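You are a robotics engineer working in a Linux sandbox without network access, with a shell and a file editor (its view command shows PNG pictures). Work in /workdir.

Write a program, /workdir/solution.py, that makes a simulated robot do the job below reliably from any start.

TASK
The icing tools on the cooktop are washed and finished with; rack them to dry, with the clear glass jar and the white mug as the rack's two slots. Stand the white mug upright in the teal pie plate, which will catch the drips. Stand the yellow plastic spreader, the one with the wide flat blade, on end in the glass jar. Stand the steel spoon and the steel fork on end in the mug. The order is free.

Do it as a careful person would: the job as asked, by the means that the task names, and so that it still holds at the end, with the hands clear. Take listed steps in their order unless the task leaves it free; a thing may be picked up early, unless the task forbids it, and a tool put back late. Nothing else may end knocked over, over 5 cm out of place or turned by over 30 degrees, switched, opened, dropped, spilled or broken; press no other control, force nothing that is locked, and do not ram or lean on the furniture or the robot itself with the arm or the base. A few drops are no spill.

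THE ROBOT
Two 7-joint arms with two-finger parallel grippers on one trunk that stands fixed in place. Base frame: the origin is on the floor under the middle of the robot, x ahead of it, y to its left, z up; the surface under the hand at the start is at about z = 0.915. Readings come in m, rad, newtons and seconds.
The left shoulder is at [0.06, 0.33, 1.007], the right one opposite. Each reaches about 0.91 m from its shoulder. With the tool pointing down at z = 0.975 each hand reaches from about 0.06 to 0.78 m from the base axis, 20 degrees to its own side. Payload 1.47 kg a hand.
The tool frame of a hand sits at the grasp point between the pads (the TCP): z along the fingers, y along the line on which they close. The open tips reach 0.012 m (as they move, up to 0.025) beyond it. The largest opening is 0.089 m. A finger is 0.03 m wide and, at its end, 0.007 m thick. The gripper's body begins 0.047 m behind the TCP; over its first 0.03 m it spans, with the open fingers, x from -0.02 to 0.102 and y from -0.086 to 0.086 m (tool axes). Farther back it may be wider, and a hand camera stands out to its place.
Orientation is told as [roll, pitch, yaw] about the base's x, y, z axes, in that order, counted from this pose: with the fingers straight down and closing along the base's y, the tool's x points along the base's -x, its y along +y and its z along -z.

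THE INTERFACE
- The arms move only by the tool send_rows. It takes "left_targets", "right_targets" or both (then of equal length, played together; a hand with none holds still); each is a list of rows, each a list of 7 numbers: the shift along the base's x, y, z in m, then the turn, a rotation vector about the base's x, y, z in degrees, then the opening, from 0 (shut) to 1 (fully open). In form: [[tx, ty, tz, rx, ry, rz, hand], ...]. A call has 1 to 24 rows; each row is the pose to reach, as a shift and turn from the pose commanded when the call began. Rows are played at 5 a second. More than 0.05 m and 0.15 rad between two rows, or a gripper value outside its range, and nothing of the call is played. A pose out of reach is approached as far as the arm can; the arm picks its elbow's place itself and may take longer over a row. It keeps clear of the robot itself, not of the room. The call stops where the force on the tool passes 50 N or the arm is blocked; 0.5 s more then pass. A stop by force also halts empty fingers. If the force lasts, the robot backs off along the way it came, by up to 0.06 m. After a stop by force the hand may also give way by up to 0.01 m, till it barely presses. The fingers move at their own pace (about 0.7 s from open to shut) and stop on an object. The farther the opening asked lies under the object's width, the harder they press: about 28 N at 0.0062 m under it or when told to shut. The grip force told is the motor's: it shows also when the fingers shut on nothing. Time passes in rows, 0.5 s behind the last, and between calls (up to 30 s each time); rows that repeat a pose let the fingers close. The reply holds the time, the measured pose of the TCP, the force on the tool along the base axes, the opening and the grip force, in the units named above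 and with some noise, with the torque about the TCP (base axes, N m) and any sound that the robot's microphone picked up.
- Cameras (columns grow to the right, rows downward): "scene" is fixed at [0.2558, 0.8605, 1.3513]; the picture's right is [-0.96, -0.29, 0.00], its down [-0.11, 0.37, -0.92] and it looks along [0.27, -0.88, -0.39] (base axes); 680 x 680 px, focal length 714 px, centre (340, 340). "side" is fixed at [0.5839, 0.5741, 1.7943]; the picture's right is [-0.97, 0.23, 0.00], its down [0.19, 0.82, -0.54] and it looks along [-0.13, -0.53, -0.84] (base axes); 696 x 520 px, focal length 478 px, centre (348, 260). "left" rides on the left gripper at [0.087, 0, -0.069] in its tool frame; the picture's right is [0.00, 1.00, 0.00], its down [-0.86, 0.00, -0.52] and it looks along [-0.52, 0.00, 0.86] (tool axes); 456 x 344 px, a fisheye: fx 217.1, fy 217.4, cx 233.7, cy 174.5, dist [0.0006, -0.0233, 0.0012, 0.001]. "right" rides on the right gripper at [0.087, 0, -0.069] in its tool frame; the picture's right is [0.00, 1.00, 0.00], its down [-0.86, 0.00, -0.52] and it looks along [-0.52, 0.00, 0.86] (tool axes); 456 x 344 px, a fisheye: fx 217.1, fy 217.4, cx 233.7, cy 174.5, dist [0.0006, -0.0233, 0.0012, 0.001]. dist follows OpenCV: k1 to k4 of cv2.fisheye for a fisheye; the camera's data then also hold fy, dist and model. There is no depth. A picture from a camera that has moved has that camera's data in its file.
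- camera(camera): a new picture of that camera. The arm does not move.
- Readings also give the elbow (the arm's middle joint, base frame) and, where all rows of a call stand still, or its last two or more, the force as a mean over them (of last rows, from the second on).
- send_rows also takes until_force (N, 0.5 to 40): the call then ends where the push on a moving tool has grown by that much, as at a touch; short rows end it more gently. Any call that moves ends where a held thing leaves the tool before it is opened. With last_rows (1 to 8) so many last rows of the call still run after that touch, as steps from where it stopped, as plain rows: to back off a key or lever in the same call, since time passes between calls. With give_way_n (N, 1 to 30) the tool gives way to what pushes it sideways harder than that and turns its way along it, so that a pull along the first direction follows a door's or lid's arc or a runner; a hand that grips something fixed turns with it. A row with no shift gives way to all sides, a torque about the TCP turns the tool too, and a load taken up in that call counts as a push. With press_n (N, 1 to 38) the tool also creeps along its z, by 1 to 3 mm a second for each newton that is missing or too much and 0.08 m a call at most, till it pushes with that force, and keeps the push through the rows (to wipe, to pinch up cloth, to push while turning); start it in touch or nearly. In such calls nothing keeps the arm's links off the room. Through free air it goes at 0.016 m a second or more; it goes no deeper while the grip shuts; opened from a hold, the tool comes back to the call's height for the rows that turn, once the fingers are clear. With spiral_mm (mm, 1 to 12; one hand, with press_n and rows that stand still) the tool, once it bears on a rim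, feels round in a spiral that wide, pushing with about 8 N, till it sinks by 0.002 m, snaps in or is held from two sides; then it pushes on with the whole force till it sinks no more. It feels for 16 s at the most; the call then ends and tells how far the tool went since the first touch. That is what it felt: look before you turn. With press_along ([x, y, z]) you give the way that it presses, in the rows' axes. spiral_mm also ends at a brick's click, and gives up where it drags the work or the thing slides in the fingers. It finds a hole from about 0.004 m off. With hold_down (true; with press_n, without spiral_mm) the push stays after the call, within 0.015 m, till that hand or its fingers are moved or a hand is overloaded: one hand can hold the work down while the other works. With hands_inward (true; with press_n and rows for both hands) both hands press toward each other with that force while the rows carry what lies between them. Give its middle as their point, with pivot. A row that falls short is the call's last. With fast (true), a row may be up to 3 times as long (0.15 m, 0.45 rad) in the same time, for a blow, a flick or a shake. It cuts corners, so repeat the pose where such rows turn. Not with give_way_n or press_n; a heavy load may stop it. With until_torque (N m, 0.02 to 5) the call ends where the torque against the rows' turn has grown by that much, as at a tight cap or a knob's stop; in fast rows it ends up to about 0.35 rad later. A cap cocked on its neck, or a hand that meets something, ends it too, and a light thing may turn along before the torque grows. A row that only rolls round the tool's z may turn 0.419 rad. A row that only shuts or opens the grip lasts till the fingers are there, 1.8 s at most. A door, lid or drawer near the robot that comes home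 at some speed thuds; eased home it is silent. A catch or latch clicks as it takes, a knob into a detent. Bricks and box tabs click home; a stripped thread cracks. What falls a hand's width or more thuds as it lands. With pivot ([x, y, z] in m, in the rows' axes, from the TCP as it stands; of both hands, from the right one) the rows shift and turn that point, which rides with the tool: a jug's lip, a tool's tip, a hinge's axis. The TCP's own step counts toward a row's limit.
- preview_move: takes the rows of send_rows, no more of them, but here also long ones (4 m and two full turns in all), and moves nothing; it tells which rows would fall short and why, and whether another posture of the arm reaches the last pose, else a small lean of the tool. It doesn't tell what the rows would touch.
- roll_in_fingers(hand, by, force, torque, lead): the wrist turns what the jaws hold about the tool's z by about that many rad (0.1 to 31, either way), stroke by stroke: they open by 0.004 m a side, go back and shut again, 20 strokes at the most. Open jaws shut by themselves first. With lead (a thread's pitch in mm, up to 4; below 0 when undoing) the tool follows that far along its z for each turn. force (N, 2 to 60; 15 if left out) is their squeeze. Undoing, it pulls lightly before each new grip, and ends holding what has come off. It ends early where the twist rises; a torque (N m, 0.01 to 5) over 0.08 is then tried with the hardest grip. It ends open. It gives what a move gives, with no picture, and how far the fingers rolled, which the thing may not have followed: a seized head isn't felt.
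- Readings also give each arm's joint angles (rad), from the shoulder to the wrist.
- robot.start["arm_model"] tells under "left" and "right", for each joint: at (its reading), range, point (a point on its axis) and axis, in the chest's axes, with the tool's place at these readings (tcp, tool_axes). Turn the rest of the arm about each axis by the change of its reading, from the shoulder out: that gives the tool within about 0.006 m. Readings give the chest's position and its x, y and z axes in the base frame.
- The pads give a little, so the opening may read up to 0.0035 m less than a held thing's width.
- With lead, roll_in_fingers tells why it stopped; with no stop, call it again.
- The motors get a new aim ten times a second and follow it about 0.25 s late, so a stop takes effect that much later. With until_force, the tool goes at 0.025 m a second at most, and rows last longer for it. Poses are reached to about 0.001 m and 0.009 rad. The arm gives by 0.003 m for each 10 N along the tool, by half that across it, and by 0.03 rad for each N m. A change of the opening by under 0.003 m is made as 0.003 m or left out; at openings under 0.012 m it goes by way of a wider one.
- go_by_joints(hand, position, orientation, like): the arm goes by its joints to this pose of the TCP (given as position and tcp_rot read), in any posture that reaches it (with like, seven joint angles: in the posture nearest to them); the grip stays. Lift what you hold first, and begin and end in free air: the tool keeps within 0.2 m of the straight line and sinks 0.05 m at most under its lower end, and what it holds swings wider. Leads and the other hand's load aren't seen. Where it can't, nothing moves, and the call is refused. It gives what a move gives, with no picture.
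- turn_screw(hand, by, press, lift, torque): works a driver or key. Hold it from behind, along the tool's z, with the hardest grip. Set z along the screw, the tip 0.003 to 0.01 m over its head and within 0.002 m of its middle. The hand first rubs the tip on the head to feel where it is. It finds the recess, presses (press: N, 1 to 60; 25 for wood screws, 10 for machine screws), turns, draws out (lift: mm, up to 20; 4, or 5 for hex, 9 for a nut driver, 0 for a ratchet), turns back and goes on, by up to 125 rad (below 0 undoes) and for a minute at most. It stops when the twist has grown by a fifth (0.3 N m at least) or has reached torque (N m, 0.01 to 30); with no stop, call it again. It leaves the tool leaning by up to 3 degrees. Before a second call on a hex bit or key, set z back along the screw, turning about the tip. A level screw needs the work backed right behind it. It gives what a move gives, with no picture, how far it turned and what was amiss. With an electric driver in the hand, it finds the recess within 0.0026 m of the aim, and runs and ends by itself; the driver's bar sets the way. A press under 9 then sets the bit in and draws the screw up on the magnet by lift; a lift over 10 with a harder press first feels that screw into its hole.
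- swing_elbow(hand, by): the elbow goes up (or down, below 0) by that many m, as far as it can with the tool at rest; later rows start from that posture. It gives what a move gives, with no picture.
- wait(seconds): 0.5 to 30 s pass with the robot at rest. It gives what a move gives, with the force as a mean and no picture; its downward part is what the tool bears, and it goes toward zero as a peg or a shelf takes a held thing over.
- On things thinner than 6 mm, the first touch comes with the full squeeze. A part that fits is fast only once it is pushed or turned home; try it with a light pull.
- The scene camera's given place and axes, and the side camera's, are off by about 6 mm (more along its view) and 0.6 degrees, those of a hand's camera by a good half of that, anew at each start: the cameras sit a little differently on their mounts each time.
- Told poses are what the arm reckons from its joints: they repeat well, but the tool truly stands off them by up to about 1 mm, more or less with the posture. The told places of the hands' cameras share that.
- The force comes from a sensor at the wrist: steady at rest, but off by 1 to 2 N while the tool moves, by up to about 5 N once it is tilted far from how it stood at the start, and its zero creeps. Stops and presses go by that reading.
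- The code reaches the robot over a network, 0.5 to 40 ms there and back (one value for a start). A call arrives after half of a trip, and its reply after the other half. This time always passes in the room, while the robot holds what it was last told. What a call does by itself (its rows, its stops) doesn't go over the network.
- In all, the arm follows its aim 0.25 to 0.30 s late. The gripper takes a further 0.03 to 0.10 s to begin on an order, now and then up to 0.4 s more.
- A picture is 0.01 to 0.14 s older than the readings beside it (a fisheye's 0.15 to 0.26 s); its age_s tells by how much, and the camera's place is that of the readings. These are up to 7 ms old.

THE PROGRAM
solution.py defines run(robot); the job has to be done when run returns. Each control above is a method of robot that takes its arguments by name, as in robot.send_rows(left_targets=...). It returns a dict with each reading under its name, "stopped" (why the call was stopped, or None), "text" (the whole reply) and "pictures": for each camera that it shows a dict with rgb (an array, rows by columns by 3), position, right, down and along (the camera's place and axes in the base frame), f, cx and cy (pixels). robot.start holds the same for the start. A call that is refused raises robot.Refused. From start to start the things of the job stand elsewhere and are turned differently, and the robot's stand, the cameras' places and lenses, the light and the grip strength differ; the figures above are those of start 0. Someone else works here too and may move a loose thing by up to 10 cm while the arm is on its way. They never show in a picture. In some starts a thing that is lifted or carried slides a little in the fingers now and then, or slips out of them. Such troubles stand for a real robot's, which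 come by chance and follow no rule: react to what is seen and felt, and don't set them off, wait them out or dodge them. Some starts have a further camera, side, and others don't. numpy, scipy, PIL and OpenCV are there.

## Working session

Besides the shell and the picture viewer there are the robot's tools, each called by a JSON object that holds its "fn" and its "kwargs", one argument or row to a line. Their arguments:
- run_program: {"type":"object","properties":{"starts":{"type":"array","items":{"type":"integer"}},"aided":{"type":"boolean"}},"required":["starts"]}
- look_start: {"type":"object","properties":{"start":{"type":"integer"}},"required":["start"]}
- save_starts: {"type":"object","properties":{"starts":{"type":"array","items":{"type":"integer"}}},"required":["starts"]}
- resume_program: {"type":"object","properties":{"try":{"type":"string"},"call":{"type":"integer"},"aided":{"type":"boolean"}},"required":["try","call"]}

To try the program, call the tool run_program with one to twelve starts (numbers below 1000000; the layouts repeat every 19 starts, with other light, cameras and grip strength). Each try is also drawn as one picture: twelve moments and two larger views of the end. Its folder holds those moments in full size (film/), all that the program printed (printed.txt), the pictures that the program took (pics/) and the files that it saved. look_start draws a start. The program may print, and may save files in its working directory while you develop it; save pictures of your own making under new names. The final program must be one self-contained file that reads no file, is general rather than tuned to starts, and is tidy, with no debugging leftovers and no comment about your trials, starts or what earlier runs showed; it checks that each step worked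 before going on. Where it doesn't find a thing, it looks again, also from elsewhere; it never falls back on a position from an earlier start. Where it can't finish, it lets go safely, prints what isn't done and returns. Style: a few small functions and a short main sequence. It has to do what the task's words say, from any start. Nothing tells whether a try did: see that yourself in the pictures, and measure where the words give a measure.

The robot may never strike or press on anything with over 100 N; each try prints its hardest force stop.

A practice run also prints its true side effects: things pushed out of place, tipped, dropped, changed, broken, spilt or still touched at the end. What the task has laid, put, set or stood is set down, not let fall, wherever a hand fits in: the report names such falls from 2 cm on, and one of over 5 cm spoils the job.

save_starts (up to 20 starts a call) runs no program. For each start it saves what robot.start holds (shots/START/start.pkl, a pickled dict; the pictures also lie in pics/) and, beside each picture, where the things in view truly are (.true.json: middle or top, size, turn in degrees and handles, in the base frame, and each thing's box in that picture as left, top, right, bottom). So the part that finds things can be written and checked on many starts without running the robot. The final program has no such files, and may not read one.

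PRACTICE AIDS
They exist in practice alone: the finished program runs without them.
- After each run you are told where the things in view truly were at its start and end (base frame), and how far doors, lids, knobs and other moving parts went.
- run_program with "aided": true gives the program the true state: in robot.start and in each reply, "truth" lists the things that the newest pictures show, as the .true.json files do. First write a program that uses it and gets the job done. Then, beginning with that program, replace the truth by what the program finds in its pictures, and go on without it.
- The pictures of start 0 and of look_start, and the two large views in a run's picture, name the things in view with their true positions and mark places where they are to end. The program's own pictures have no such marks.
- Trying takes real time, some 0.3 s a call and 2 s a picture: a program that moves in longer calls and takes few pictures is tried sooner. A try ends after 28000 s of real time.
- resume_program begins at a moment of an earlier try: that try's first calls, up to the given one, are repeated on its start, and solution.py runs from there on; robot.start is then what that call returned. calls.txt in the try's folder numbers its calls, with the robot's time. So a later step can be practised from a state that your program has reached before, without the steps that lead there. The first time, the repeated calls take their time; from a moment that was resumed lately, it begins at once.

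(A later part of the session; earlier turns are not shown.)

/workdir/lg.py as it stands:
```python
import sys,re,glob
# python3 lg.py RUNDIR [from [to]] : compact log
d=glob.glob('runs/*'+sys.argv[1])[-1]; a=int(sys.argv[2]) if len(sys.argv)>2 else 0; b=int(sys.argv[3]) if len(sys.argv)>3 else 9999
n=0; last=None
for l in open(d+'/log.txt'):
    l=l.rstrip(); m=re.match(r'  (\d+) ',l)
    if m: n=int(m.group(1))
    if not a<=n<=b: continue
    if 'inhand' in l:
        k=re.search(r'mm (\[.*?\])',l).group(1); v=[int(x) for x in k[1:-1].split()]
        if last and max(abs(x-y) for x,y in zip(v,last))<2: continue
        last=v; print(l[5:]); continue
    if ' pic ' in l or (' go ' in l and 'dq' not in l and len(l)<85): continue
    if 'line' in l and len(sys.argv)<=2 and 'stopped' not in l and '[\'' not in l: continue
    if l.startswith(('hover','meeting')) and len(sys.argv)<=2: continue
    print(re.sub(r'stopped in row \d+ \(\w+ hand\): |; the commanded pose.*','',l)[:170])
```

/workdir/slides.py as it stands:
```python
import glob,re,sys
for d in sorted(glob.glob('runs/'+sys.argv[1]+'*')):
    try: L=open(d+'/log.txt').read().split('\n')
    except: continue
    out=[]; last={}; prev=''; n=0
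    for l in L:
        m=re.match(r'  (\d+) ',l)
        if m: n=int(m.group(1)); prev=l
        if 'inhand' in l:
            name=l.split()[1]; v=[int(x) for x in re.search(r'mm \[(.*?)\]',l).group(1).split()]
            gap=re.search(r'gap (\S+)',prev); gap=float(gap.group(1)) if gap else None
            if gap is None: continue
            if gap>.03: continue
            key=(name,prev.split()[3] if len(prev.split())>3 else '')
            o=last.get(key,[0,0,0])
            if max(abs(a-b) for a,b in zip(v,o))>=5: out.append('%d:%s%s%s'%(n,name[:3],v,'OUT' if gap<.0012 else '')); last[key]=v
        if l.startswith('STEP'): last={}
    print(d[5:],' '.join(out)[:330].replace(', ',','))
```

{"fn": "run_program", "kwargs": {
  "starts": [33,34,35,36,37,39,45,46,48,50,51,52],
  "aided": true
}}

```text
start 33: the program ran to its end; ended at 198 s after 126 calls; force stops 0; side effects: none; picture: runs/014_start33/film.png
truly, at the start (base frame, m): mug middle [0.65, -0.363, 0.962], turned -171.0 degrees; pie plate middle [0.51, 0.005, 0.93], turned -90.0 degrees; plastic spreader middle [0.548, 0.194, 0.923], turned 155.0 degrees; cream jar top [0.495, -0.275, 0.919], turned 63.0 degrees; spoon middle [0.816, 0.224, 0.924], turned 63.0 degrees; mug range top [0.668, -0.36, 0.922], turned -171.0 degrees; fork middle [0.564, 0.305, 0.926], turned -175.0 degrees; glass jar middle [0.495, -0.275, 0.982], turned 63.0 degrees; silver mixer whisk middle [0.715, -0.15, 1.076], turned to -0.0 degrees (shut 0.0, open 360.0); mixing bowl middle [0.715, -0.15, 1.026], turned -90.0 degrees; silver mixer head middle [0.78, -0.15, 1.258], turned to -0.0 degrees (shut 0.0, open 50.0)
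truly, at the end (base frame, m): mug middle [0.509, -0.017, 0.966], turned -105.0 degrees; pie plate middle [0.51, 0.005, 0.93], turned -90.0 degrees; plastic spreader middle [0.493, -0.276, 1.009], turned -163.0 degrees; cream jar top [0.493, -0.274, 0.919], turned 64.0 degrees; spoon middle [0.519, -0.002, 1.028], turned -119.0 degrees; mug range top [0.514, 0.0, 0.926], turned -105.0 degrees; fork middle [0.538, 0.011, 1.007], turned -161.0 degrees; glass jar middle [0.493, -0.274, 0.982], turned 64.0 degrees; silver mixer whisk middle [0.715, -0.15, 1.076], turned to -0.0 degrees (shut 0.0, open 360.0); mixing bowl middle [0.715, -0.15, 1.026], turned -90.0 degrees; silver mixer head middle [0.78, -0.15, 1.258], turned to -0.0 degrees (shut 0.0, open 50.0)
truly, parts that move: silver mixer whisk turns from 0 (shut) to 360 (open) degrees: -0 at the start, -0 to -0 on the way, -0 at the end; silver mixer head turns from 0 (shut) to 50 (open) degrees: -0 at the start, -0 to -0 on the way, -0 at the end; silver mixer speed dial turns from 0 (shut) to 120 (open) degrees: 0 at the start, 0 to 0 on the way, 0 at the end; front left burner knob turns from 0 (shut) to 270 (open) degrees: 0 at the start, 0 to 0 on the way, 0 at the end; back left burner knob turns from 0 (shut) to 270 (open) degrees: 0 at the start, 0 to 0 on the way, 0 at the end; front right burner knob turns from 0 (shut) to 270 (open) degrees: 0 at the start, 0 to 0 on the way, 0 at the end; back right burner knob turns from 0 (shut) to 270 (open) degrees: 0 at the start, 0 to 0 on the way, 0 at the end; oven dial turns from 0 (shut) to 280 (open) degrees: 0 at the start, 0 to 0 on the way, 0 at the end

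start 34: the program ran to its end; ended at 222 s after 144 calls; force stops 0; side effects: none; picture: runs/014_start34/film.png
truly, at the start (base frame, m): mug middle [0.513, -0.297, 0.962], turned 99.0 degrees; pie plate middle [0.46, 0.055, 0.93], turned -90.0 degrees; plastic spreader middle [0.431, 0.235, 0.923], turned 5.0 degrees; cream jar top [0.441, -0.118, 0.919], turned 32.0 degrees; spoon middle [0.696, 0.119, 0.924], turned 35.0 degrees; mug range top [0.516, -0.315, 0.922], turned 99.0 degrees; fork middle [0.661, 0.389, 0.926], turned -165.0 degrees; glass jar middle [0.441, -0.118, 0.982], turned 32.0 degrees; silver mixer whisk middle [0.665, -0.1, 1.076], turned to -0.0 degrees (shut 0.0, open 360.0); mixing bowl middle [0.665, -0.1, 1.026], turned -90.0 degrees; silver mixer head middle [0.73, -0.1, 1.258], turned to -0.0 degrees (shut 0.0, open 50.0); silver mixer speed dial middle [0.77, -0.025, 1.26], turned to 0.0 degrees (shut 0.0, open 120.0)
truly, at the end (base frame, m): mug middle [0.45, 0.063, 0.966], turned 138.0 degrees; pie plate middle [0.46, 0.055, 0.93], turned -90.0 degrees; plastic spreader middle [0.44, -0.121, 1.009], turned 71.0 degrees; cream jar top [0.441, -0.118, 0.919], turned 32.0 degrees; spoon middle [0.445, 0.039, 1.008], turned 39.0 degrees; mug range top [0.463, 0.051, 0.926], turned 138.0 degrees; fork middle [0.444, 0.033, 1.007], turned 45.0 degrees; glass jar middle [0.441, -0.118, 0.982], turned 32.0 degrees; silver mixer whisk middle [0.665, -0.1, 1.076], turned to -0.0 degrees (shut 0.0, open 360.0); mixing bowl middle [0.665, -0.1, 1.026], turned -90.0 degrees; silver mixer head middle [0.73, -0.1, 1.258], turned to -0.0 degrees (shut 0.0, open 50.0)
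truly, parts that move: silver mixer whisk turns from 0 (shut) to 360 (open) degrees: -0 at the start, -0 to -0 on the way, -0 at the end; silver mixer head turns from 0 (shut) to 50 (open) degrees: -0 at the start, -0 to -0 on the way, -0 at the end; silver mixer speed dial turns from 0 (shut) to 120 (open) degrees: 0 at the start, 0 to 0 on the way, 0 at the end; front left burner knob turns from 0 (shut) to 270 (open) degrees: 0 at the start, 0 to 0 on the way, 0 at the end; back left burner knob turns from 0 (shut) to 270 (open) degrees: 0 at the start, 0 to 0 on the way, 0 at the end; back right burner knob turns from 0 (shut) to 270 (open) degrees: 0 at the start, 0 to 0 on the way, 0 at the end; front right burner knob turns from 0 (shut) to 270 (open) degrees: 0 at the start, 0 to 0 on the way, 0 at the end; oven door turns from 0 (shut) to 88 (open) degrees: -0 at the start, -0 to -0 on the way, -0 at the end
With the spreader: the spreader slipped out.

start 35: the program ran to its end; ended at 253 s after 154 calls; force stops 0; side effects: none; picture: runs/014_start35/film.png
truly, at the start (base frame, m): mug middle [0.684, -0.338, 0.962], turned 143.0 degrees; pie plate middle [0.46, 0.005, 0.93], turned -90.0 degrees; plastic spreader middle [0.436, 0.26, 0.923], turned 85.0 degrees; cream jar top [0.496, -0.167, 0.919], turned -136.0 degrees; spoon middle [0.701, 0.075, 0.924], turned -88.0 degrees; mug range top [0.698, -0.349, 0.922], turned 143.0 degrees; fork middle [0.728, 0.284, 0.926], turned -122.0 degrees; glass jar middle [0.496, -0.167, 0.982], turned -136.0 degrees; silver mixer whisk middle [0.665, -0.15, 1.076], turned to -0.0 degrees (shut 0.0, open 360.0); silver mixer head middle [0.73, -0.15, 1.258], turned to -0.0 degrees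 (shut 0.0, open 50.0); mixing bowl middle [0.665, -0.15, 1.026], turned -90.0 degrees; silver mixer speed dial middle [0.77, -0.075, 1.26], turned to 0.0 degrees (shut 0.0, open 120.0)
truly, at the end (base frame, m): mug middle [0.457, 0.017, 0.966], turned 108.0 degrees; pie plate middle [0.46, 0.005, 0.93], turned -90.0 degrees; plastic spreader middle [0.499, -0.168, 1.009], turned 136.0 degrees; cream jar top [0.497, -0.169, 0.919], turned -135.0 degrees; spoon middle [0.492, 0.001, 1.004], turned -180.0 degrees; mug range top [0.463, 0.0, 0.926], turned 108.0 degrees; fork middle [0.489, -0.006, 1.007], turned 168.0 degrees; glass jar middle [0.497, -0.169, 0.982], turned -135.0 degrees; silver mixer whisk middle [0.665, -0.15, 1.076], turned to -0.0 degrees (shut 0.0, open 360.0); mixing bowl middle [0.665, -0.15, 1.026], turned -90.0 degrees; silver mixer head middle [0.73, -0.15, 1.258], turned to -0.0 degrees (shut 0.0, open 50.0)
truly, parts that move: silver mixer whisk turns from 0 (shut) to 360 (open) degrees: -0 at the start, -0 to -0 on the way, -0 at the end; silver mixer head turns from 0 (shut) to 50 (open) degrees: -0 at the start, -0 to -0 on the way, -0 at the end; silver mixer speed dial turns from 0 (shut) to 120 (open) degrees: 0 at the start, 0 to 0 on the way, 0 at the end; front left burner knob turns from 0 (shut) to 270 (open) degrees: 0 at the start, 0 to 0 on the way, 0 at the end; back left burner knob turns from 0 (shut) to 270 (open) degrees: 0 at the start, 0 to 0 on the way, 0 at the end; oven dial turns from 0 (shut) to 280 (open) degrees: 0 at the start, 0 to 0 on the way, 0 at the end; back right burner knob turns from 0 (shut) to 270 (open) degrees: 0 at the start, 0 to 0 on the way, 0 at the end; front right burner knob turns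 from 0 (shut) to 270 (open) degrees: 0 at the start, 0 to 0 on the way, 0 at the end
With the mug: the mug is not between the fingers.

start 36: the program ran to its end; ended at 201 s after 131 calls; force stops 0; side effects: none; picture: runs/014_start36/film.png
truly, at the start (base frame, m): mug middle [0.578, -0.344, 0.962], turned -57.0 degrees; pie plate middle [0.381, -0.03, 0.93], turned 177.0 degrees; plastic spreader middle [0.673, 0.199, 0.923], turned 168.0 degrees; cream jar top [0.4, -0.205, 0.919], turned -90.0 degrees; spoon middle [0.819, 0.165, 0.924], turned -83.0 degrees; mug range top [0.568, -0.329, 0.922], turned -57.0 degrees; fork middle [0.639, 0.307, 0.926], turned -175.0 degrees; glass jar middle [0.4, -0.205, 0.982], turned -90.0 degrees; silver mixer whisk middle [0.615, -0.15, 1.076], turned to -0.0 degrees (shut 0.0, open 360.0); mixing bowl middle [0.615, -0.15, 1.026], turned -90.0 degrees; silver mixer head middle [0.68, -0.15, 1.258], turned to -0.0 degrees (shut 0.0, open 50.0); silver mixer speed dial middle [0.72, -0.075, 1.26], turned to 0.0 degrees (shut 0.0, open 120.0); stand mixer middle [0.67, -0.15, 1.052], turned -90.0 degrees
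truly, at the end (base frame, m): mug middle [0.404, -0.023, 0.966], turned 15.0 degrees; pie plate middle [0.381, -0.03, 0.93], turned 177.0 degrees; plastic spreader middle [0.399, -0.208, 1.009], turned 76.0 degrees; cream jar top [0.399, -0.207, 0.919], turned -90.0 degrees; spoon middle [0.38, -0.042, 1.023], turned 43.0 degrees; mug range top [0.387, -0.028, 0.926], turned 15.0 degrees; fork middle [0.376, -0.052, 1.007], turned 63.0 degrees; glass jar middle [0.399, -0.207, 0.982], turned -90.0 degrees; silver mixer whisk middle [0.615, -0.15, 1.076], turned to -0.0 degrees (shut 0.0, open 360.0); silver mixer head middle [0.68, -0.15, 1.258], turned to -0.0 degrees (shut 0.0, open 50.0); mixing bowl middle [0.615, -0.15, 1.026], turned -90.0 degrees
truly, parts that move: silver mixer whisk turns from 0 (shut) to 360 (open) degrees: -0 at the start, -0 to -0 on the way, -0 at the end; silver mixer head turns from 0 (shut) to 50 (open) degrees: -0 at the start, -0 to -0 on the way, -0 at the end; silver mixer speed dial turns from 0 (shut) to 120 (open) degrees: 0 at the start, 0 to 0 on the way, 0 at the end; front left burner knob turns from 0 (shut) to 270 (open) degrees: 0 at the start, 0 to 0 on the way, 0 at the end; back left burner knob turns from 0 (shut) to 270 (open) degrees: 0 at the start, 0 to 0 on the way, 0 at the end; front right burner knob turns from 0 (shut) to 270 (open) degrees: 0 at the start, 0 to 0 on the way, 0 at the end; oven dial turns from 0 (shut) to 280 (open) degrees: 0 at the start, 0 to 0 on the way, 0 at the end; back right burner knob turns from 0 (shut) to 270 (open) degrees: 0 at the start, 0 to 0 on the way, 0 at the end

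start 37: the program ran to its end; ended at 217 s after 139 calls; force stops 0; side effects: none; picture: runs/014_start37/film.png
truly, at the start (base frame, m): mug middle [0.498, -0.393, 0.962], turned -46.0 degrees; pie plate middle [0.51, -0.045, 0.93], turned -90.0 degrees; plastic spreader middle [0.762, -0.009, 0.923], turned 163.0 degrees; cream jar top [0.487, -0.2, 0.919], turned 48.0 degrees; spoon middle [0.759, 0.193, 0.924], turned -74.0 degrees; mug range top [0.486, -0.38, 0.922], turned -46.0 degrees; fork middle [0.527, 0.285, 0.926], turned -11.0 degrees; glass jar middle [0.487, -0.2, 0.982], turned 48.0 degrees; silver mixer whisk middle [0.715, -0.2, 1.076], turned to -0.0 degrees (shut 0.0, open 360.0); mixing bowl middle [0.715, -0.2, 1.026], turned -90.0 degrees; silver mixer head middle [0.78, -0.2, 1.258], turned to -0.0 degrees (shut 0.0, open 50.0)
truly, at the end (base frame, m): mug middle [0.521, -0.044, 0.966], turned 10.0 degrees; pie plate middle [0.51, -0.045, 0.93], turned -90.0 degrees; plastic spreader middle [0.487, -0.2, 1.009], turned 161.0 degrees; cream jar top [0.486, -0.199, 0.919], turned 47.0 degrees; spoon middle [0.53, -0.042, 1.011], turned 169.0 degrees; mug range top [0.503, -0.047, 0.926], turned 10.0 degrees; fork middle [0.529, -0.054, 1.007], turned 168.0 degrees; glass jar middle [0.486, -0.199, 0.982], turned 47.0 degrees; silver mixer whisk middle [0.715, -0.2, 1.076], turned to -0.0 degrees (shut 0.0, open 360.0); mixing bowl middle [0.715, -0.2, 1.026], turned -90.0 degrees; silver mixer head middle [0.78, -0.2, 1.258], turned to -0.0 degrees (shut 0.0, open 50.0)
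truly, parts that move: silver mixer whisk turns from 0 (shut) to 360 (open) degrees: -0 at the start, -0 to -0 on the way, -0 at the end; silver mixer head turns from 0 (shut) to 50 (open) degrees: -0 at the start, -0 to -0 on the way, -0 at the end; silver mixer speed dial turns from 0 (shut) to 120 (open) degrees: 0 at the start, 0 to 0 on the way, 0 at the end; front left burner knob turns from 0 (shut) to 270 (open) degrees: 0 at the start, 0 to 0 on the way, 0 at the end; back left burner knob turns from 0 (shut) to 270 (open) degrees: 0 at the start, 0 to 0 on the way, 0 at the end; oven door turns from 0 (shut) to 88 (open) degrees: -0 at the start, -0 to -0 on the way, -0 at the end; oven dial turns from 0 (shut) to 280 (open) degrees: 0 at the start, 0 to 0 on the way, 0 at the end; front right burner knob turns from 0 (shut) to 270 (open) degrees: 0 at the start, 0 to 0 on the way, 0 at the end

start 39: the program ran to its end; ended at 191 s after 127 calls; force stops 0; side effects: none; picture: runs/014_start39/film.png
truly, at the start (base frame, m): mug middle [0.677, -0.301, 0.962], turned 173.0 degrees; pie plate middle [0.489, -0.006, 0.93], turned -169.0 degrees; plastic spreader middle [0.62, 0.163, 0.923], turned 6.0 degrees; cream jar top [0.5, -0.155, 0.919], turned -90.0 degrees; spoon middle [0.861, 0.253, 0.924], turned -7.0 degrees; mug range top [0.695, -0.303, 0.922], turned 173.0 degrees; fork middle [0.642, 0.353, 0.926], turned 152.0 degrees; glass jar middle [0.5, -0.155, 0.982], turned -90.0 degrees; silver mixer whisk middle [0.715, -0.1, 1.076], turned to -0.0 degrees (shut 0.0, open 360.0); mixing bowl middle [0.715, -0.1, 1.026], turned -90.0 degrees; silver mixer head middle [0.78, -0.1, 1.258], turned to -0.0 degrees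 (shut 0.0, open 50.0)
truly, at the end (base frame, m): mug middle [0.49, -0.024, 0.966], turned -100.0 degrees; pie plate middle [0.489, -0.006, 0.93], turned -169.0 degrees; plastic spreader middle [0.501, -0.158, 1.009], turned 173.0 degrees; cream jar top [0.501, -0.155, 0.919], turned -90.0 degrees; spoon middle [0.484, -0.027, 1.008], turned 59.0 degrees; mug range top [0.493, -0.007, 0.926], turned -100.0 degrees; fork middle [0.479, -0.029, 1.007], turned 58.0 degrees; glass jar middle [0.501, -0.155, 0.982], turned -90.0 degrees; silver mixer whisk middle [0.715, -0.1, 1.076], turned to -0.0 degrees (shut 0.0, open 360.0); mixing bowl middle [0.715, -0.1, 1.026], turned -90.0 degrees; silver mixer head middle [0.78, -0.1, 1.258], turned to -0.0 degrees (shut 0.0, open 50.0); silver mixer speed dial middle [0.82, -0.025, 1.26], turned to 0.0 degrees (shut 0.0, open 120.0); stand mixer middle [0.77, -0.1, 1.052], turned -90.0 degrees
truly, parts that move: silver mixer whisk turns from 0 (shut) to 360 (open) degrees: -0 at the start, -0 to -0 on the way, -0 at the end; silver mixer head turns from 0 (shut) to 50 (open) degrees: -0 at the start, -0 to -0 on the way, -0 at the end; silver mixer speed dial turns from 0 (shut) to 120 (open) degrees: 0 at the start, 0 to 0 on the way, 0 at the end; front left burner knob turns from 0 (shut) to 270 (open) degrees: 0 at the start, 0 to 0 on the way, 0 at the end; back left burner knob turns from 0 (shut) to 270 (open) degrees: 0 at the start, 0 to 0 on the way, 0 at the end; back right burner knob turns from 0 (shut) to 270 (open) degrees: 0 at the start, 0 to 0 on the way, 0 at the end; front right burner knob turns from 0 (shut) to 270 (open) degrees: 0 at the start, 0 to 0 on the way, 0 at the end; oven dial turns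 from 0 (shut) to 280 (open) degrees: 0 at the start, 0 to 0 on the way, 0 at the end

start 45: the program ran to its end; ended at 201 s after 129 calls; force stops 0; side effects: none; picture: runs/014_start45/film.png
truly, at the start (base frame, m): mug middle [0.451, -0.333, 0.962], turned 66.0 degrees; pie plate middle [0.46, 0.005, 0.93], turned -90.0 degrees; plastic spreader middle [0.68, 0.16, 0.923], turned -93.0 degrees; cream jar top [0.437, -0.167, 0.919], turned 138.0 degrees; spoon middle [0.842, 0.136, 0.924], turned 53.0 degrees; mug range top [0.444, -0.349, 0.922], turned 66.0 degrees; fork middle [0.526, 0.342, 0.926], turned 4.0 degrees; glass jar middle [0.437, -0.167, 0.982], turned 138.0 degrees; silver mixer whisk middle [0.665, -0.15, 1.076], turned to -0.0 degrees (shut 0.0, open 360.0); mixing bowl middle [0.665, -0.15, 1.026], turned -90.0 degrees; silver mixer head middle [0.73, -0.15, 1.258], turned to -0.0 degrees (shut 0.0, open 50.0); silver mixer speed dial middle [0.77, -0.075, 1.26], turned to 0.0 degrees (shut 0.0, open 120.0)
truly, at the end (base frame, m): mug middle [0.474, 0.016, 0.966], turned 59.0 degrees; pie plate middle [0.46, 0.005, 0.93], turned -90.0 degrees; plastic spreader middle [0.436, -0.169, 1.009], turned -20.0 degrees; cream jar top [0.437, -0.167, 0.919], turned 138.0 degrees; spoon middle [0.465, -0.027, 1.008], turned 122.0 degrees; mug range top [0.464, 0.0, 0.926], turned 59.0 degrees; fork middle [0.478, -0.022, 1.007], turned 119.0 degrees; glass jar middle [0.437, -0.167, 0.982], turned 138.0 degrees; silver mixer whisk middle [0.665, -0.15, 1.076], turned to -0.0 degrees (shut 0.0, open 360.0); mixing bowl middle [0.665, -0.15, 1.026], turned -90.0 degrees; silver mixer head middle [0.73, -0.15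, 1.258], turned to -0.0 degrees (shut 0.0, open 50.0); silver mixer speed dial middle [0.77, -0.075, 1.26], turned to 0.0 degrees (shut 0.0, open 120.0); stand mixer middle [0.72, -0.15, 1.052], turned -90.0 degrees
truly, parts that move: silver mixer whisk turns from 0 (shut) to 360 (open) degrees: -0 at the start, -0 to -0 on the way, -0 at the end; silver mixer head turns from 0 (shut) to 50 (open) degrees: -0 at the start, -0 to -0 on the way, -0 at the end; silver mixer speed dial turns from 0 (shut) to 120 (open) degrees: 0 at the start, 0 to 0 on the way, 0 at the end; front left burner knob turns from 0 (shut) to 270 (open) degrees: 0 at the start, 0 to 0 on the way, 0 at the end; back left burner knob turns from 0 (shut) to 270 (open) degrees: 0 at the start, 0 to 0 on the way, 0 at the end; front right burner knob turns from 0 (shut) to 270 (open) degrees: 0 at the start, 0 to 0 on the way, 0 at the end; back right burner knob turns from 0 (shut) to 270 (open) degrees: 0 at the start, 0 to 0 on the way, 0 at the end; oven dial turns from 0 (shut) to 280 (open) degrees: 0 at the start, 0 to 0 on the way, 0 at the end

start 46: the program ran to its end; ended at 336 s after 211 calls; force stops 0; side effects: none; picture: runs/014_start46/film.png
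truly, at the start (base frame, m): mug middle [0.431, -0.347, 0.962], turned 116.0 degrees; pie plate middle [0.46, 0.005, 0.93], turned -90.0 degrees; plastic spreader middle [0.5, 0.17, 0.923], turned 0.0 degrees; cream jar top [0.432, -0.181, 0.919], turned 18.0 degrees; spoon middle [0.704, 0.06, 0.924], turned -125.0 degrees; mug range top [0.439, -0.363, 0.922], turned 116.0 degrees; fork middle [0.575, 0.284, 0.926], turned -6.0 degrees; glass jar middle [0.432, -0.181, 0.982], turned 18.0 degrees; silver mixer whisk middle [0.665, -0.15, 1.076], turned to -0.0 degrees (shut 0.0, open 360.0); mixing bowl middle [0.665, -0.15, 1.026], turned -90.0 degrees; silver mixer head middle [0.73, -0.15, 1.258], turned to -0.0 degrees (shut 0.0, open 50.0); silver mixer speed dial middle [0.77, -0.075, 1.26], turned to 0.0 degrees (shut 0.0, open 120.0)
truly, at the end (base frame, m): mug middle [0.441, 0.012, 0.966], turned 141.0 degrees; pie plate middle [0.46, 0.005, 0.93], turned -90.0 degrees; plastic spreader middle [0.433, -0.18, 1.009], turned 79.0 degrees; cream jar top [0.431, -0.18, 0.919], turned 18.0 degrees; spoon middle [0.468, 0.002, 1.024], turned 163.0 degrees; mug range top [0.455, 0.001, 0.926], turned 141.0 degrees; fork middle [0.481, 0.006, 1.007], turned -170.0 degrees; glass jar middle [0.431, -0.18, 0.982], turned 18.0 degrees; silver mixer whisk middle [0.665, -0.15, 1.076], turned to -0.0 degrees (shut 0.0, open 360.0); mixing bowl middle [0.665, -0.15, 1.026], turned -90.0 degrees; silver mixer head middle [0.73, -0.15, 1.258], turned to -0.0 degrees (shut 0.0, open 50.0); silver mixer speed dial middle [0.77, -0.075, 1.26], turned to 0.0 degrees (shut 0.0, open 120.0)
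truly, parts that move: silver mixer whisk turns from 0 (shut) to 360 (open) degrees: -0 at the start, -0 to -0 on the way, -0 at the end; silver mixer head turns from 0 (shut) to 50 (open) degrees: -0 at the start, -0 to -0 on the way, -0 at the end; silver mixer speed dial turns from 0 (shut) to 120 (open) degrees: 0 at the start, 0 to 0 on the way, 0 at the end; front left burner knob turns from 0 (shut) to 270 (open) degrees: 0 at the start, 0 to 0 on the way, 0 at the end; back left burner knob turns from 0 (shut) to 270 (open) degrees: 0 at the start, 0 to 0 on the way, 0 at the end; front right burner knob turns from 0 (shut) to 270 (open) degrees: 0 at the start, 0 to 0 on the way, 0 at the end; back right burner knob turns from 0 (shut) to 270 (open) degrees: 0 at the start, 0 to 0 on the way, 0 at the end; oven dial turns from 0 (shut) to 280 (open) degrees: 0 at the start, 0 to 0 on the way, 0 at the end
With the spreader: the spreader is not between the fingers.
With the fork: the fork slipped out.
With the fork: the fork slipped out.
With the spoon: the spoon slipped out.
With the spoon: the spoon slipped out.

start 48: the program ran to its end; ended at 212 s after 136 calls; force stops 0; side effects: none; picture: runs/014_start48/film.png
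truly, at the start (base frame, m): mug middle [0.66, -0.344, 0.962], turned 57.0 degrees; pie plate middle [0.46, 0.005, 0.93], turned -90.0 degrees; plastic spreader middle [0.5, 0.17, 0.923], turned 0.0 degrees; cream jar top [0.487, -0.281, 0.919], turned 45.0 degrees; spoon middle [0.768, 0.144, 0.924], turned -63.0 degrees; mug range top [0.65, -0.359, 0.922], turned 57.0 degrees; fork middle [0.567, 0.286, 0.926], turned 162.0 degrees; glass jar middle [0.487, -0.281, 0.982], turned 45.0 degrees; silver mixer whisk middle [0.665, -0.15, 1.076], turned to -0.0 degrees (shut 0.0, open 360.0); mixing bowl middle [0.665, -0.15, 1.026], turned -90.0 degrees; silver mixer head middle [0.73, -0.15, 1.258], turned to -0.0 degrees (shut 0.0, open 50.0); silver mixer speed dial middle [0.77, -0.075, 1.26], turned to 0.0 degrees (shut 0.0, open 120.0)
truly, at the end (base frame, m): mug middle [0.454, 0.021, 0.966], turned 128.0 degrees; pie plate middle [0.46, 0.005, 0.93], turned -90.0 degrees; plastic spreader middle [0.487, -0.28, 1.009], turned -110.0 degrees; cream jar top [0.487, -0.28, 0.919], turned 45.0 degrees; spoon middle [0.448, -0.017, 1.004], turned 55.0 degrees; mug range top [0.465, 0.006, 0.926], turned 128.0 degrees; fork middle [0.445, -0.011, 1.007], turned 41.0 degrees; glass jar middle [0.487, -0.28, 0.982], turned 45.0 degrees; silver mixer whisk middle [0.665, -0.15, 1.076], turned to -0.0 degrees (shut 0.0, open 360.0); silver mixer head middle [0.73, -0.15, 1.258], turned to -0.0 degrees (shut 0.0, open 50.0); mixing bowl middle [0.665, -0.15, 1.026], turned -90.0 degrees
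truly, parts that move: silver mixer whisk turns from 0 (shut) to 360 (open) degrees: -0 at the start, -0 to -0 on the way, -0 at the end; silver mixer head turns from 0 (shut) to 50 (open) degrees: -0 at the start, -0 to -0 on the way, -0 at the end; silver mixer speed dial turns from 0 (shut) to 120 (open) degrees: 0 at the start, 0 to 0 on the way, 0 at the end; oven dial turns from 0 (shut) to 280 (open) degrees: 0 at the start, 0 to 0 on the way, 0 at the end; back left burner knob turns from 0 (shut) to 270 (open) degrees: 0 at the start, 0 to 0 on the way, 0 at the end; front left burner knob turns from 0 (shut) to 270 (open) degrees: 0 at the start, 0 to 0 on the way, 0 at the end; back right burner knob turns from 0 (shut) to 270 (open) degrees: 0 at the start, 0 to 0 on the way, 0 at the end; front right burner knob turns from 0 (shut) to 270 (open) degrees: 0 at the start, 0 to 0 on the way, 0 at the end
With the mug: the mug is not between the fingers.

start 50: the program ran to its end; ended at 187 s after 122 calls; force stops 0; side effects: none; picture: runs/014_start50/film.png
truly, at the start (base frame, m): mug middle [0.471, -0.349, 0.962], turned 150.0 degrees; pie plate middle [0.46, 0.005, 0.93], turned -90.0 degrees; plastic spreader middle [0.5, 0.17, 0.923], turned 0.0 degrees; cream jar top [0.453, -0.161, 0.919], turned 112.0 degrees; spoon middle [0.703, 0.209, 0.924], turned 122.0 degrees; mug range top [0.487, -0.358, 0.922], turned 150.0 degrees; fork middle [0.476, 0.335, 0.926], turned 176.0 degrees; glass jar middle [0.453, -0.161, 0.982], turned 112.0 degrees; silver mixer whisk middle [0.665, -0.15, 1.076], turned to -0.0 degrees (shut 0.0, open 360.0); mixing bowl middle [0.665, -0.15, 1.026], turned -90.0 degrees; silver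 mixer head middle [0.73, -0.15, 1.258], turned to -0.0 degrees (shut 0.0, open 50.0); silver mixer speed dial middle [0.77, -0.075, 1.26], turned to 0.0 degrees (shut 0.0, open 120.0)
truly, at the end (base frame, m): mug middle [0.443, 0.003, 0.966], turned 179.0 degrees; pie plate middle [0.46, 0.005, 0.93], turned -90.0 degrees; plastic spreader middle [0.453, -0.163, 1.009], turned 161.0 degrees; cream jar top [0.454, -0.161, 0.919], turned 112.0 degrees; spoon middle [0.444, -0.012, 1.008], turned 41.0 degrees; mug range top [0.461, 0.003, 0.926], turned 179.0 degrees; fork middle [0.443, -0.017, 1.007], turned 45.0 degrees; glass jar middle [0.454, -0.161, 0.982], turned 112.0 degrees; silver mixer whisk middle [0.665, -0.15, 1.076], turned to -0.0 degrees (shut 0.0, open 360.0); mixing bowl middle [0.665, -0.15, 1.026], turned -90.0 degrees; silver mixer head middle [0.73, -0.15, 1.258], turned to -0.0 degrees (shut 0.0, open 50.0); silver mixer speed dial middle [0.77, -0.075, 1.26], turned to 0.0 degrees (shut 0.0, open 120.0)
truly, parts that move: silver mixer whisk turns from 0 (shut) to 360 (open) degrees: -0 at the start, -0 to -0 on the way, -0 at the end; silver mixer head turns from 0 (shut) to 50 (open) degrees: -0 at the start, -0 to -0 on the way, -0 at the end; silver mixer speed dial turns from 0 (shut) to 120 (open) degrees: 0 at the start, 0 to 0 on the way, 0 at the end; front left burner knob turns from 0 (shut) to 270 (open) degrees: 0 at the start, 0 to 0 on the way, 0 at the end; back left burner knob turns from 0 (shut) to 270 (open) degrees: 0 at the start, 0 to 0 on the way, 0 at the end; oven dial turns from 0 (shut) to 280 (open) degrees: 0 at the start, 0 to 0 on the way, 0 at the end; back right burner knob turns from 0 (shut) to 270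 (open) degrees: 0 at the start, 0 to 0 on the way, 0 at the end; front right burner knob turns from 0 (shut) to 270 (open) degrees: 0 at the start, 0 to 0 on the way, 0 at the end

start 51: the program ran to its end; ended at 220 s after 139 calls; force stops 0; side effects: none; picture: runs/014_start51/film.png
truly, at the start (base frame, m): mug middle [0.552, -0.332, 0.962], turned -177.0 degrees; pie plate middle [0.46, 0.005, 0.93], turned -90.0 degrees; plastic spreader middle [0.55, 0.191, 0.923], turned -5.0 degrees; cream jar top [0.499, -0.165, 0.919], turned 106.0 degrees; spoon middle [0.819, 0.107, 0.924], turned -115.0 degrees; mug range top [0.57, -0.331, 0.922], turned -177.0 degrees; fork middle [0.481, 0.304, 0.926], turned 170.0 degrees; glass jar middle [0.499, -0.165, 0.982], turned 106.0 degrees; silver mixer whisk middle [0.665, -0.15, 1.076], turned to -0.0 degrees (shut 0.0, open 360.0); mixing bowl middle [0.665, -0.15, 1.026], turned -90.0 degrees; silver mixer head middle [0.73, -0.15, 1.258], turned to -0.0 degrees (shut 0.0, open 50.0); silver mixer speed dial middle [0.77, -0.075, 1.26], turned to 0.0 degrees (shut 0.0, open 120.0); stand mixer middle [0.72, -0.15, 1.052], turned -90.0 degrees
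truly, at the end (base frame, m): mug middle [0.446, -0.006, 0.966], turned -144.0 degrees; pie plate middle [0.46, 0.005, 0.93], turned -90.0 degrees; plastic spreader middle [0.5, -0.165, 1.009], turned 59.0 degrees; cream jar top [0.499, -0.164, 0.919], turned 106.0 degrees; spoon middle [0.455, -0.021, 1.008], turned 57.0 degrees; mug range top [0.46, 0.004, 0.926], turned -144.0 degrees; fork middle [0.443, -0.016, 1.007], turned 51.0 degrees; glass jar middle [0.499, -0.164, 0.982], turned 106.0 degrees; silver mixer whisk middle [0.665, -0.15, 1.076], turned to -0.0 degrees (shut 0.0, open 360.0); mixing bowl middle [0.665, -0.15, 1.026], turned -90.0 degrees; silver mixer head middle [0.73, -0.15, 1.258], turned to -0.0 degrees (shut 0.0, open 50.0); silver mixer speed dial middle [0.77, -0.075, 1.26], turned to 0.0 degrees (shut 0.0, open 120.0); stand mixer middle [0.72, -0.15, 1.052], turned -90.0 degrees
truly, parts that move: silver mixer whisk turns from 0 (shut) to 360 (open) degrees: -0 at the start, -0 to -0 on the way, -0 at the end; silver mixer head turns from 0 (shut) to 50 (open) degrees: -0 at the start, -0 to -0 on the way, -0 at the end; silver mixer speed dial turns from 0 (shut) to 120 (open) degrees: 0 at the start, 0 to 0 on the way, 0 at the end; front left burner knob turns from 0 (shut) to 270 (open) degrees: 0 at the start, 0 to 0 on the way, 0 at the end; oven dial turns from 0 (shut) to 280 (open) degrees: 0 at the start, 0 to 0 on the way, 0 at the end; back left burner knob turns from 0 (shut) to 270 (open) degrees: 0 at the start, 0 to 0 on the way, 0 at the end; back right burner knob turns from 0 (shut) to 270 (open) degrees: 0 at the start, 0 to 0 on the way, 0 at the end; front right burner knob turns from 0 (shut) to 270 (open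) degrees: 0 at the start, 0 to 0 on the way, 0 at the end
With the mug: the mug is not between the fingers.

start 52: the program ran to its end; ended at 194 s after 123 calls; force stops 0; side effects: none; picture: runs/014_start52/film.png
truly, at the start (base frame, m): mug middle [0.65, -0.363, 0.962], turned -171.0 degrees; pie plate middle [0.51, 0.005, 0.93], turned -90.0 degrees; plastic spreader middle [0.548, 0.194, 0.923], turned 155.0 degrees; cream jar top [0.495, -0.275, 0.919], turned 63.0 degrees; spoon middle [0.816, 0.224, 0.924], turned 63.0 degrees; mug range top [0.668, -0.36, 0.922], turned -171.0 degrees; fork middle [0.564, 0.305, 0.926], turned -175.0 degrees; glass jar middle [0.495, -0.275, 0.982], turned 63.0 degrees; silver mixer whisk middle [0.715, -0.15, 1.076], turned to -0.0 degrees (shut 0.0, open 360.0); mixing bowl middle [0.715, -0.15, 1.026], turned -90.0 degrees; silver mixer head middle [0.78, -0.15, 1.258], turned to -0.0 degrees (shut 0.0, open 50.0)
truly, at the end (base frame, m): mug middle [0.497, -0.008, 0.966], turned -127.0 degrees; pie plate middle [0.51, 0.005, 0.93], turned -90.0 degrees; plastic spreader middle [0.496, -0.275, 1.009], turned -165.0 degrees; cream jar top [0.495, -0.273, 0.919], turned 62.0 degrees; spoon middle [0.53, 0.004, 1.018], turned -173.0 degrees; mug range top [0.508, 0.006, 0.926], turned -127.0 degrees; fork middle [0.535, 0.002, 1.007], turned 172.0 degrees; glass jar middle [0.495, -0.273, 0.982], turned 62.0 degrees; silver mixer whisk middle [0.715, -0.15, 1.076], turned to -0.0 degrees (shut 0.0, open 360.0); mixing bowl middle [0.715, -0.15, 1.026], turned -90.0 degrees; silver mixer head middle [0.78, -0.15, 1.258], turned to -0.0 degrees (shut 0.0, open 50.0)
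truly, parts that move: silver mixer whisk turns from 0 (shut) to 360 (open) degrees: -0 at the start, -0 to -0 on the way, -0 at the end; silver mixer head turns from 0 (shut) to 50 (open) degrees: -0 at the start, -0 to -0 on the way, -0 at the end; silver mixer speed dial turns from 0 (shut) to 120 (open) degrees: 0 at the start, 0 to 0 on the way, 0 at the end; front left burner knob turns from 0 (shut) to 270 (open) degrees: 0 at the start, 0 to 0 on the way, 0 at the end; back left burner knob turns from 0 (shut) to 270 (open) degrees: 0 at the start, 0 to 0 on the way, 0 at the end; back right burner knob turns from 0 (shut) to 270 (open) degrees: 0 at the start, 0 to 0 on the way, 0 at the end; front right burner knob turns from 0 (shut) to 270 (open) degrees: 0 at the start, 0 to 0 on the way, 0 at the end; oven dial turns from 0 (shut) to 280 (open) degrees: 0 at the start, 0 to 0 on the way, 0 at the end
```

```bash
cd /workdir && grep -E "leant|blocked|PRINT|ERR|dq [1-9]|dq 0.[3-9]|REFUSED" runs/014*/log.txt | cut -c1-150; python3 slides.py 014; grep -h "^lower" runs/01[34]*/log.txt | awk '{a[$2]=a[$2]" "($3=="True"?"":"NO")$4} END{for(k in a) print k, a[k]}'; grep -h "^standing" runs/014*/log.txt | sort | awk '{a[$2]=a[$2]" "$3} END{for(k in a) print k, a[k]}'; python3 lg.py 014_start46 95 175 | grep -E "inhand|PRINT|line|STEP|MOVED" | cut -c1-130
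```

```text
runs/014_start34/log.txt:      ERR mug [ 2. -1. -6.]
runs/014_start34/log.txt:PRINT With the spreader: the spreader slipped out.
runs/014_start35/log.txt:PRINT With the mug: the mug is not between the fingers.
runs/014_start37/log.txt:      ERR mug [ 0. -0.  6.]
runs/014_start39/log.txt:      ERR spreader [ 5. -2. -1.]
runs/014_start46/log.txt:PRINT With the spreader: the spreader is not between the fingers.
runs/014_start46/log.txt:  102 [180.9] go l [0.504 0.278 1.026] F [-0.5, -0.3, -0.5] gap 0.0 dq 1.66 stopped (left hand): the held thing left the tool
runs/014_start46/log.txt:PRINT With the fork: the fork slipped out.
runs/014_start46/log.txt:PRINT With the fork: the fork slipped out.
runs/014_start46/log.txt:PRINT With the spoon: the spoon slipped out.
runs/014_start46/log.txt:PRINT With the spoon: the spoon slipped out.
runs/014_start48/log.txt:PRINT With the mug: the mug is not between the fingers.
runs/014_start50/log.txt:REFUSED it found no way there; nothing moved {'hand': 'right', 'position': [0.4570226049813893, -0.053818007168850955, 1.2887
runs/014_start50/log.txt:      ERR mug [ 1.  2. -5.]
runs/014_start51/log.txt:PRINT With the mug: the mug is not between the fingers.
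014_start33 
014_start34 24:mug[0,2,5] 27:mug[-1,2,11] 49:spr[21,-16,86]OUT
014_start35 
014_start36 59:spr[-2,0,5] 70:spr[7,0,2] 74:spr[2,-2,-1] 115:spo[3,5,-4]
014_start37 121:spo[2,5,-6]
014_start39 63:spr[-3,0,9] 69:spr[2,-3,7]
014_start45 111:spo[3,-4,-5]
014_start46 25:mug[1,6,8] 28:mug[0,2,16] 102:for[-58,-9,56]OUT 120:for[-29,-1,70]OUT 159:spo[-39,25,70]OUT 174:spo[-13,3,16]OUT 191:spo[3,5,-5]
014_start48 75:spr[2,0,-5] 81:spr[2,2,1]
014_start50 
014_start51 120:spo[5,2,-3]
014_start52 23:mug[-1,5,9] 26:mug[-1,1,14] 30:mug[0,0,19]
spreader  -0.001 0.000 -0.000 0.005 -0.002 -0.001 0.002 0.002 -0.000 0.000 0.001 0.001 0.001 -0.000 -0.000 0.007 0.005 0.001 0.004 0.002 -0.002 0.001
spoon  0.001 0.000 0.008 0.002 0.014 0.009 0.006 0.000 -0.001 0.009 0.012 0.001 0.001 0.010 0.006 0.006 0.010 0.009 -0.001 -0.000 0.009 0.011
mug  0.000 0.003 0.000 0.000 0.000 0.000 0.000 0.000 0.000 0.011 0.000 0.003 -0.000 0.004 0.000 0.016 0.000 0.000 0.000 0.020
fork  -0.001 -0.000 -0.000 0.000 -0.000 -0.001 -0.001 0.001 0.001 -0.000 -0.000 0.000 0.001 0.001 -0.002 -0.001 -0.000 -0.001 0.000 -0.000 0.001
spreader  0.17 0.18 0.18 0.19 0.21 0.25 0.29 0.31 0.32 0.33 0.33 0.34 0.36 0.41 0.41 0.41 0.45 0.46 0.47 0.47 0.49 0.50 0.52 0.58
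spoon  0.15 0.16 0.17 0.17 0.17 0.19 0.21 0.21 0.24 0.24 0.26 0.28 0.28 0.32 0.36 0.40 0.40 0.43 0.44 0.51 0.53 0.61 0.61 0.69
fork  0.08 0.12 0.13 0.13 0.15 0.16 0.17 0.17 0.17 0.17 0.19 0.19 0.19 0.20 0.22 0.23 0.26 0.28 0.28 0.29 0.37 0.43 0.44 0.46 0.47 0.49 0.60 0.61
  96 [170.9] line l [0.499 0.291 1.017] F [-0.1, 0.2, -0.2] gap 0.04
  97 [174.9] line l [0.541 0.288 0.944] F [-0.4, 0.3, 0.2] gap 0.04
  99 [176.5] line l [0.541 0.288 0.944] F [-0.3, 0.0, -0.1] gap 0.0088
  100 [177.5] line l [0.541 0.287 0.965] F [-0.4, 0.2, -0.5] gap 0.0088
 inhand fork off(tool) mm [ 2 -1  2] tilt 0 yaw -6.0 z [0.936, 0.958]
  101 [178.9] line l [0.499 0.291 1.017] F [-0.3, 0.5, -0.8] gap 0.0088
 inhand fork off(tool) mm [-58  -9  56] tilt 0 yaw -8.0 z [0.915, 0.937]
PRINT With the fork: the fork slipped out.
  103 [182.5] line l [0.504 0.279 1.024] F [-0.2, 0.6, 0.2] gap 0.03
  104 [183.2] line r [ 0.371 -0.328  1.193] F [0.1, 0.1, 0.3] gap 0.03
STEP fork
  113 [201.6] line l [0.474 0.293 1.027] F [-0.5, -0.1, 0.0] gap 0.04
  115 [202.5] line l [0.472 0.29  1.028] F [-0.1, 0.0, 0.0] gap 0.04
  116 [206.6] line l [0.503 0.285 0.945] F [-0.2, 0.6, -0.3] gap 0.04
  118 [208.2] line l [0.502 0.286 0.945] F [-0.4, 0.3, -0.2] gap 0.0088
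  119 [209.2] line l [0.502 0.286 0.965] F [-0.3, 0.5, -0.8] gap 0.0088
 inhand fork off(tool) mm [1 0 1] tilt 0 yaw -8.0 z [0.935, 0.957]
  120 [210.4] line l [0.476 0.289 1.02 ] F [0.1, 0.2, -0.5] gap 0.0  the held thing left the tool
 inhand fork off(tool) mm [-29  -1  70] tilt 0 yaw -10.0 z [0.915, 0.937]
PRINT With the fork: the fork slipped out.
  121 [211.8] line l [0.475 0.289 1.02 ] F [-0.1, 0.2, 0.0] gap 0.03
  122 [212.6] line l [0.472 0.29  1.027] F [0.0, 0.5, 0.4] gap 0.03
  123 [213.4] line r [ 0.371 -0.328  1.193] F [0.0, 0.3, 0.2] gap 0.03
STEP fork
  129 [222.2] line l [0.454 0.293 1.028] F [-0.2, 0.2, -0.1] gap 0.04
  131 [223.1] line l [0.453 0.293 1.028] F [-0.4, 0.2, 0.0] gap 0.04
  132 [227.2] line l [0.483 0.287 0.945] F [-0.4, 0.0, -0.1] gap 0.04
  134 [228.8] line l [0.483 0.287 0.945] F [-0.4, 0.2, -0.2] gap 0.0092
  135 [229.8] line l [0.483 0.288 0.966] F [-0.5, 0.2, -0.8] gap 0.0092
 inhand fork off(tool) mm [3 0 2] tilt 0 yaw -9.0 z [0.936, 0.958]
  136 [231.2] line l [0.454 0.293 1.027] F [-0.4, 0.4, -0.1] gap 0.0092
 inhand fork off(tool) mm [-1  1  1] tilt 69 yaw -73.0 z [1.077, 1.245]
  141 [238.0] line l [0.461 0.003 1.171] F [-0.1, 0.4, -0.7] gap 0.0088
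  142 [243.7] line l [0.471 0.004 1.051] F [-0.1, 0.3, -0.4] gap 0.0088  TOUCH
  145 [245.3] line l [0.471 0.004 1.051] F [-0.1, 0.4, 0.1] gap 0.0248
      MOVED fork [0.484, 0.007, 1.02] -> [0.487, 0.007, 1.007] yaw -169.0 -167.0 tilt 60 [0.916, 1.097]
  146 [247.0] line l [ 0.42  -0.007  1.138] F [0.1, 0.3, -0.4] gap 0.0248
STEP spoon
  152 [253.9] line l [0.718 0.114 1.027] F [-0.3, -0.1, 0.0] gap 0.0548
  154 [254.8] line l [0.718 0.115 1.027] F [-0.7, 0.0, -0.2] gap 0.0548
  155 [258.8] line l [0.715 0.085 0.945] F [0.1, 0.0, 0.0] gap 0.0548
  157 [260.7] line l [0.715 0.085 0.947] F [-0.1, 0.0, 2.9] gap 0.0028
      MOVED spoon [0.704, 0.06, 0.924] -> [0.709, 0.057, 0.929] yaw -125.0 -105.0 tilt 88 [0.901, 0.958]
  158 [261.7] line l [0.715 0.085 0.966] F [-0.1, 0.2, -0.6] gap 0.0028
 inhand spoon off(tool) mm [ 3  4 -4] tilt 88 yaw -104.0 z [0.92, 0.976]
  159 [263.0] line l [0.717 0.115 1.027] F [-0.2, -0.4, 0.1] gap 0.0  the held thing left the tool
 inhand spoon off(tool) mm [-39  25  70] tilt 14 yaw -106.0 z [0.91, 0.938]
PRINT With the spoon: the spoon slipped out.
  160 [264.6] line l [0.717 0.115 1.027] F [-0.1, -0.3, -0.3] gap 0.03
  161 [265.4] line l [0.717 0.115 1.028] F [-0.2, -0.5, 0.3] gap 0.03
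  162 [266.1] line r [ 0.371 -0.328  1.193] F [0.5, -0.2, 0.1] gap 0.03
STEP spoon
  168 [276.4] line l [0.702 0.147 1.027] F [-0.5, -0.4, -0.2] gap 0.04
  170 [277.2] line l [0.703 0.146 1.027] F [-0.4, -0.1, 0.4] gap 0.04
  171 [281.3] line l [0.695 0.116 0.945] F [-0.2, 0.0, -0.1] gap 0.04
  173 [283.0] line l [0.696 0.117 0.945] F [0.0, 0.0, 0.0] gap 0.0096
  174 [284.2] line l [0.695 0.116 0.965] F [0.0, 0.1, -0.4] gap 0.0  the held thing left the tool
 inhand spoon off(tool) mm [-13   3  16] tilt 3 yaw -107.0 z [0.914, 0.934]
PRINT With the spoon: the spoon slipped out.
  175 [285.8] line l [0.695 0.116 0.965] F [0.1, -0.3, -0.2] gap 0.03
```

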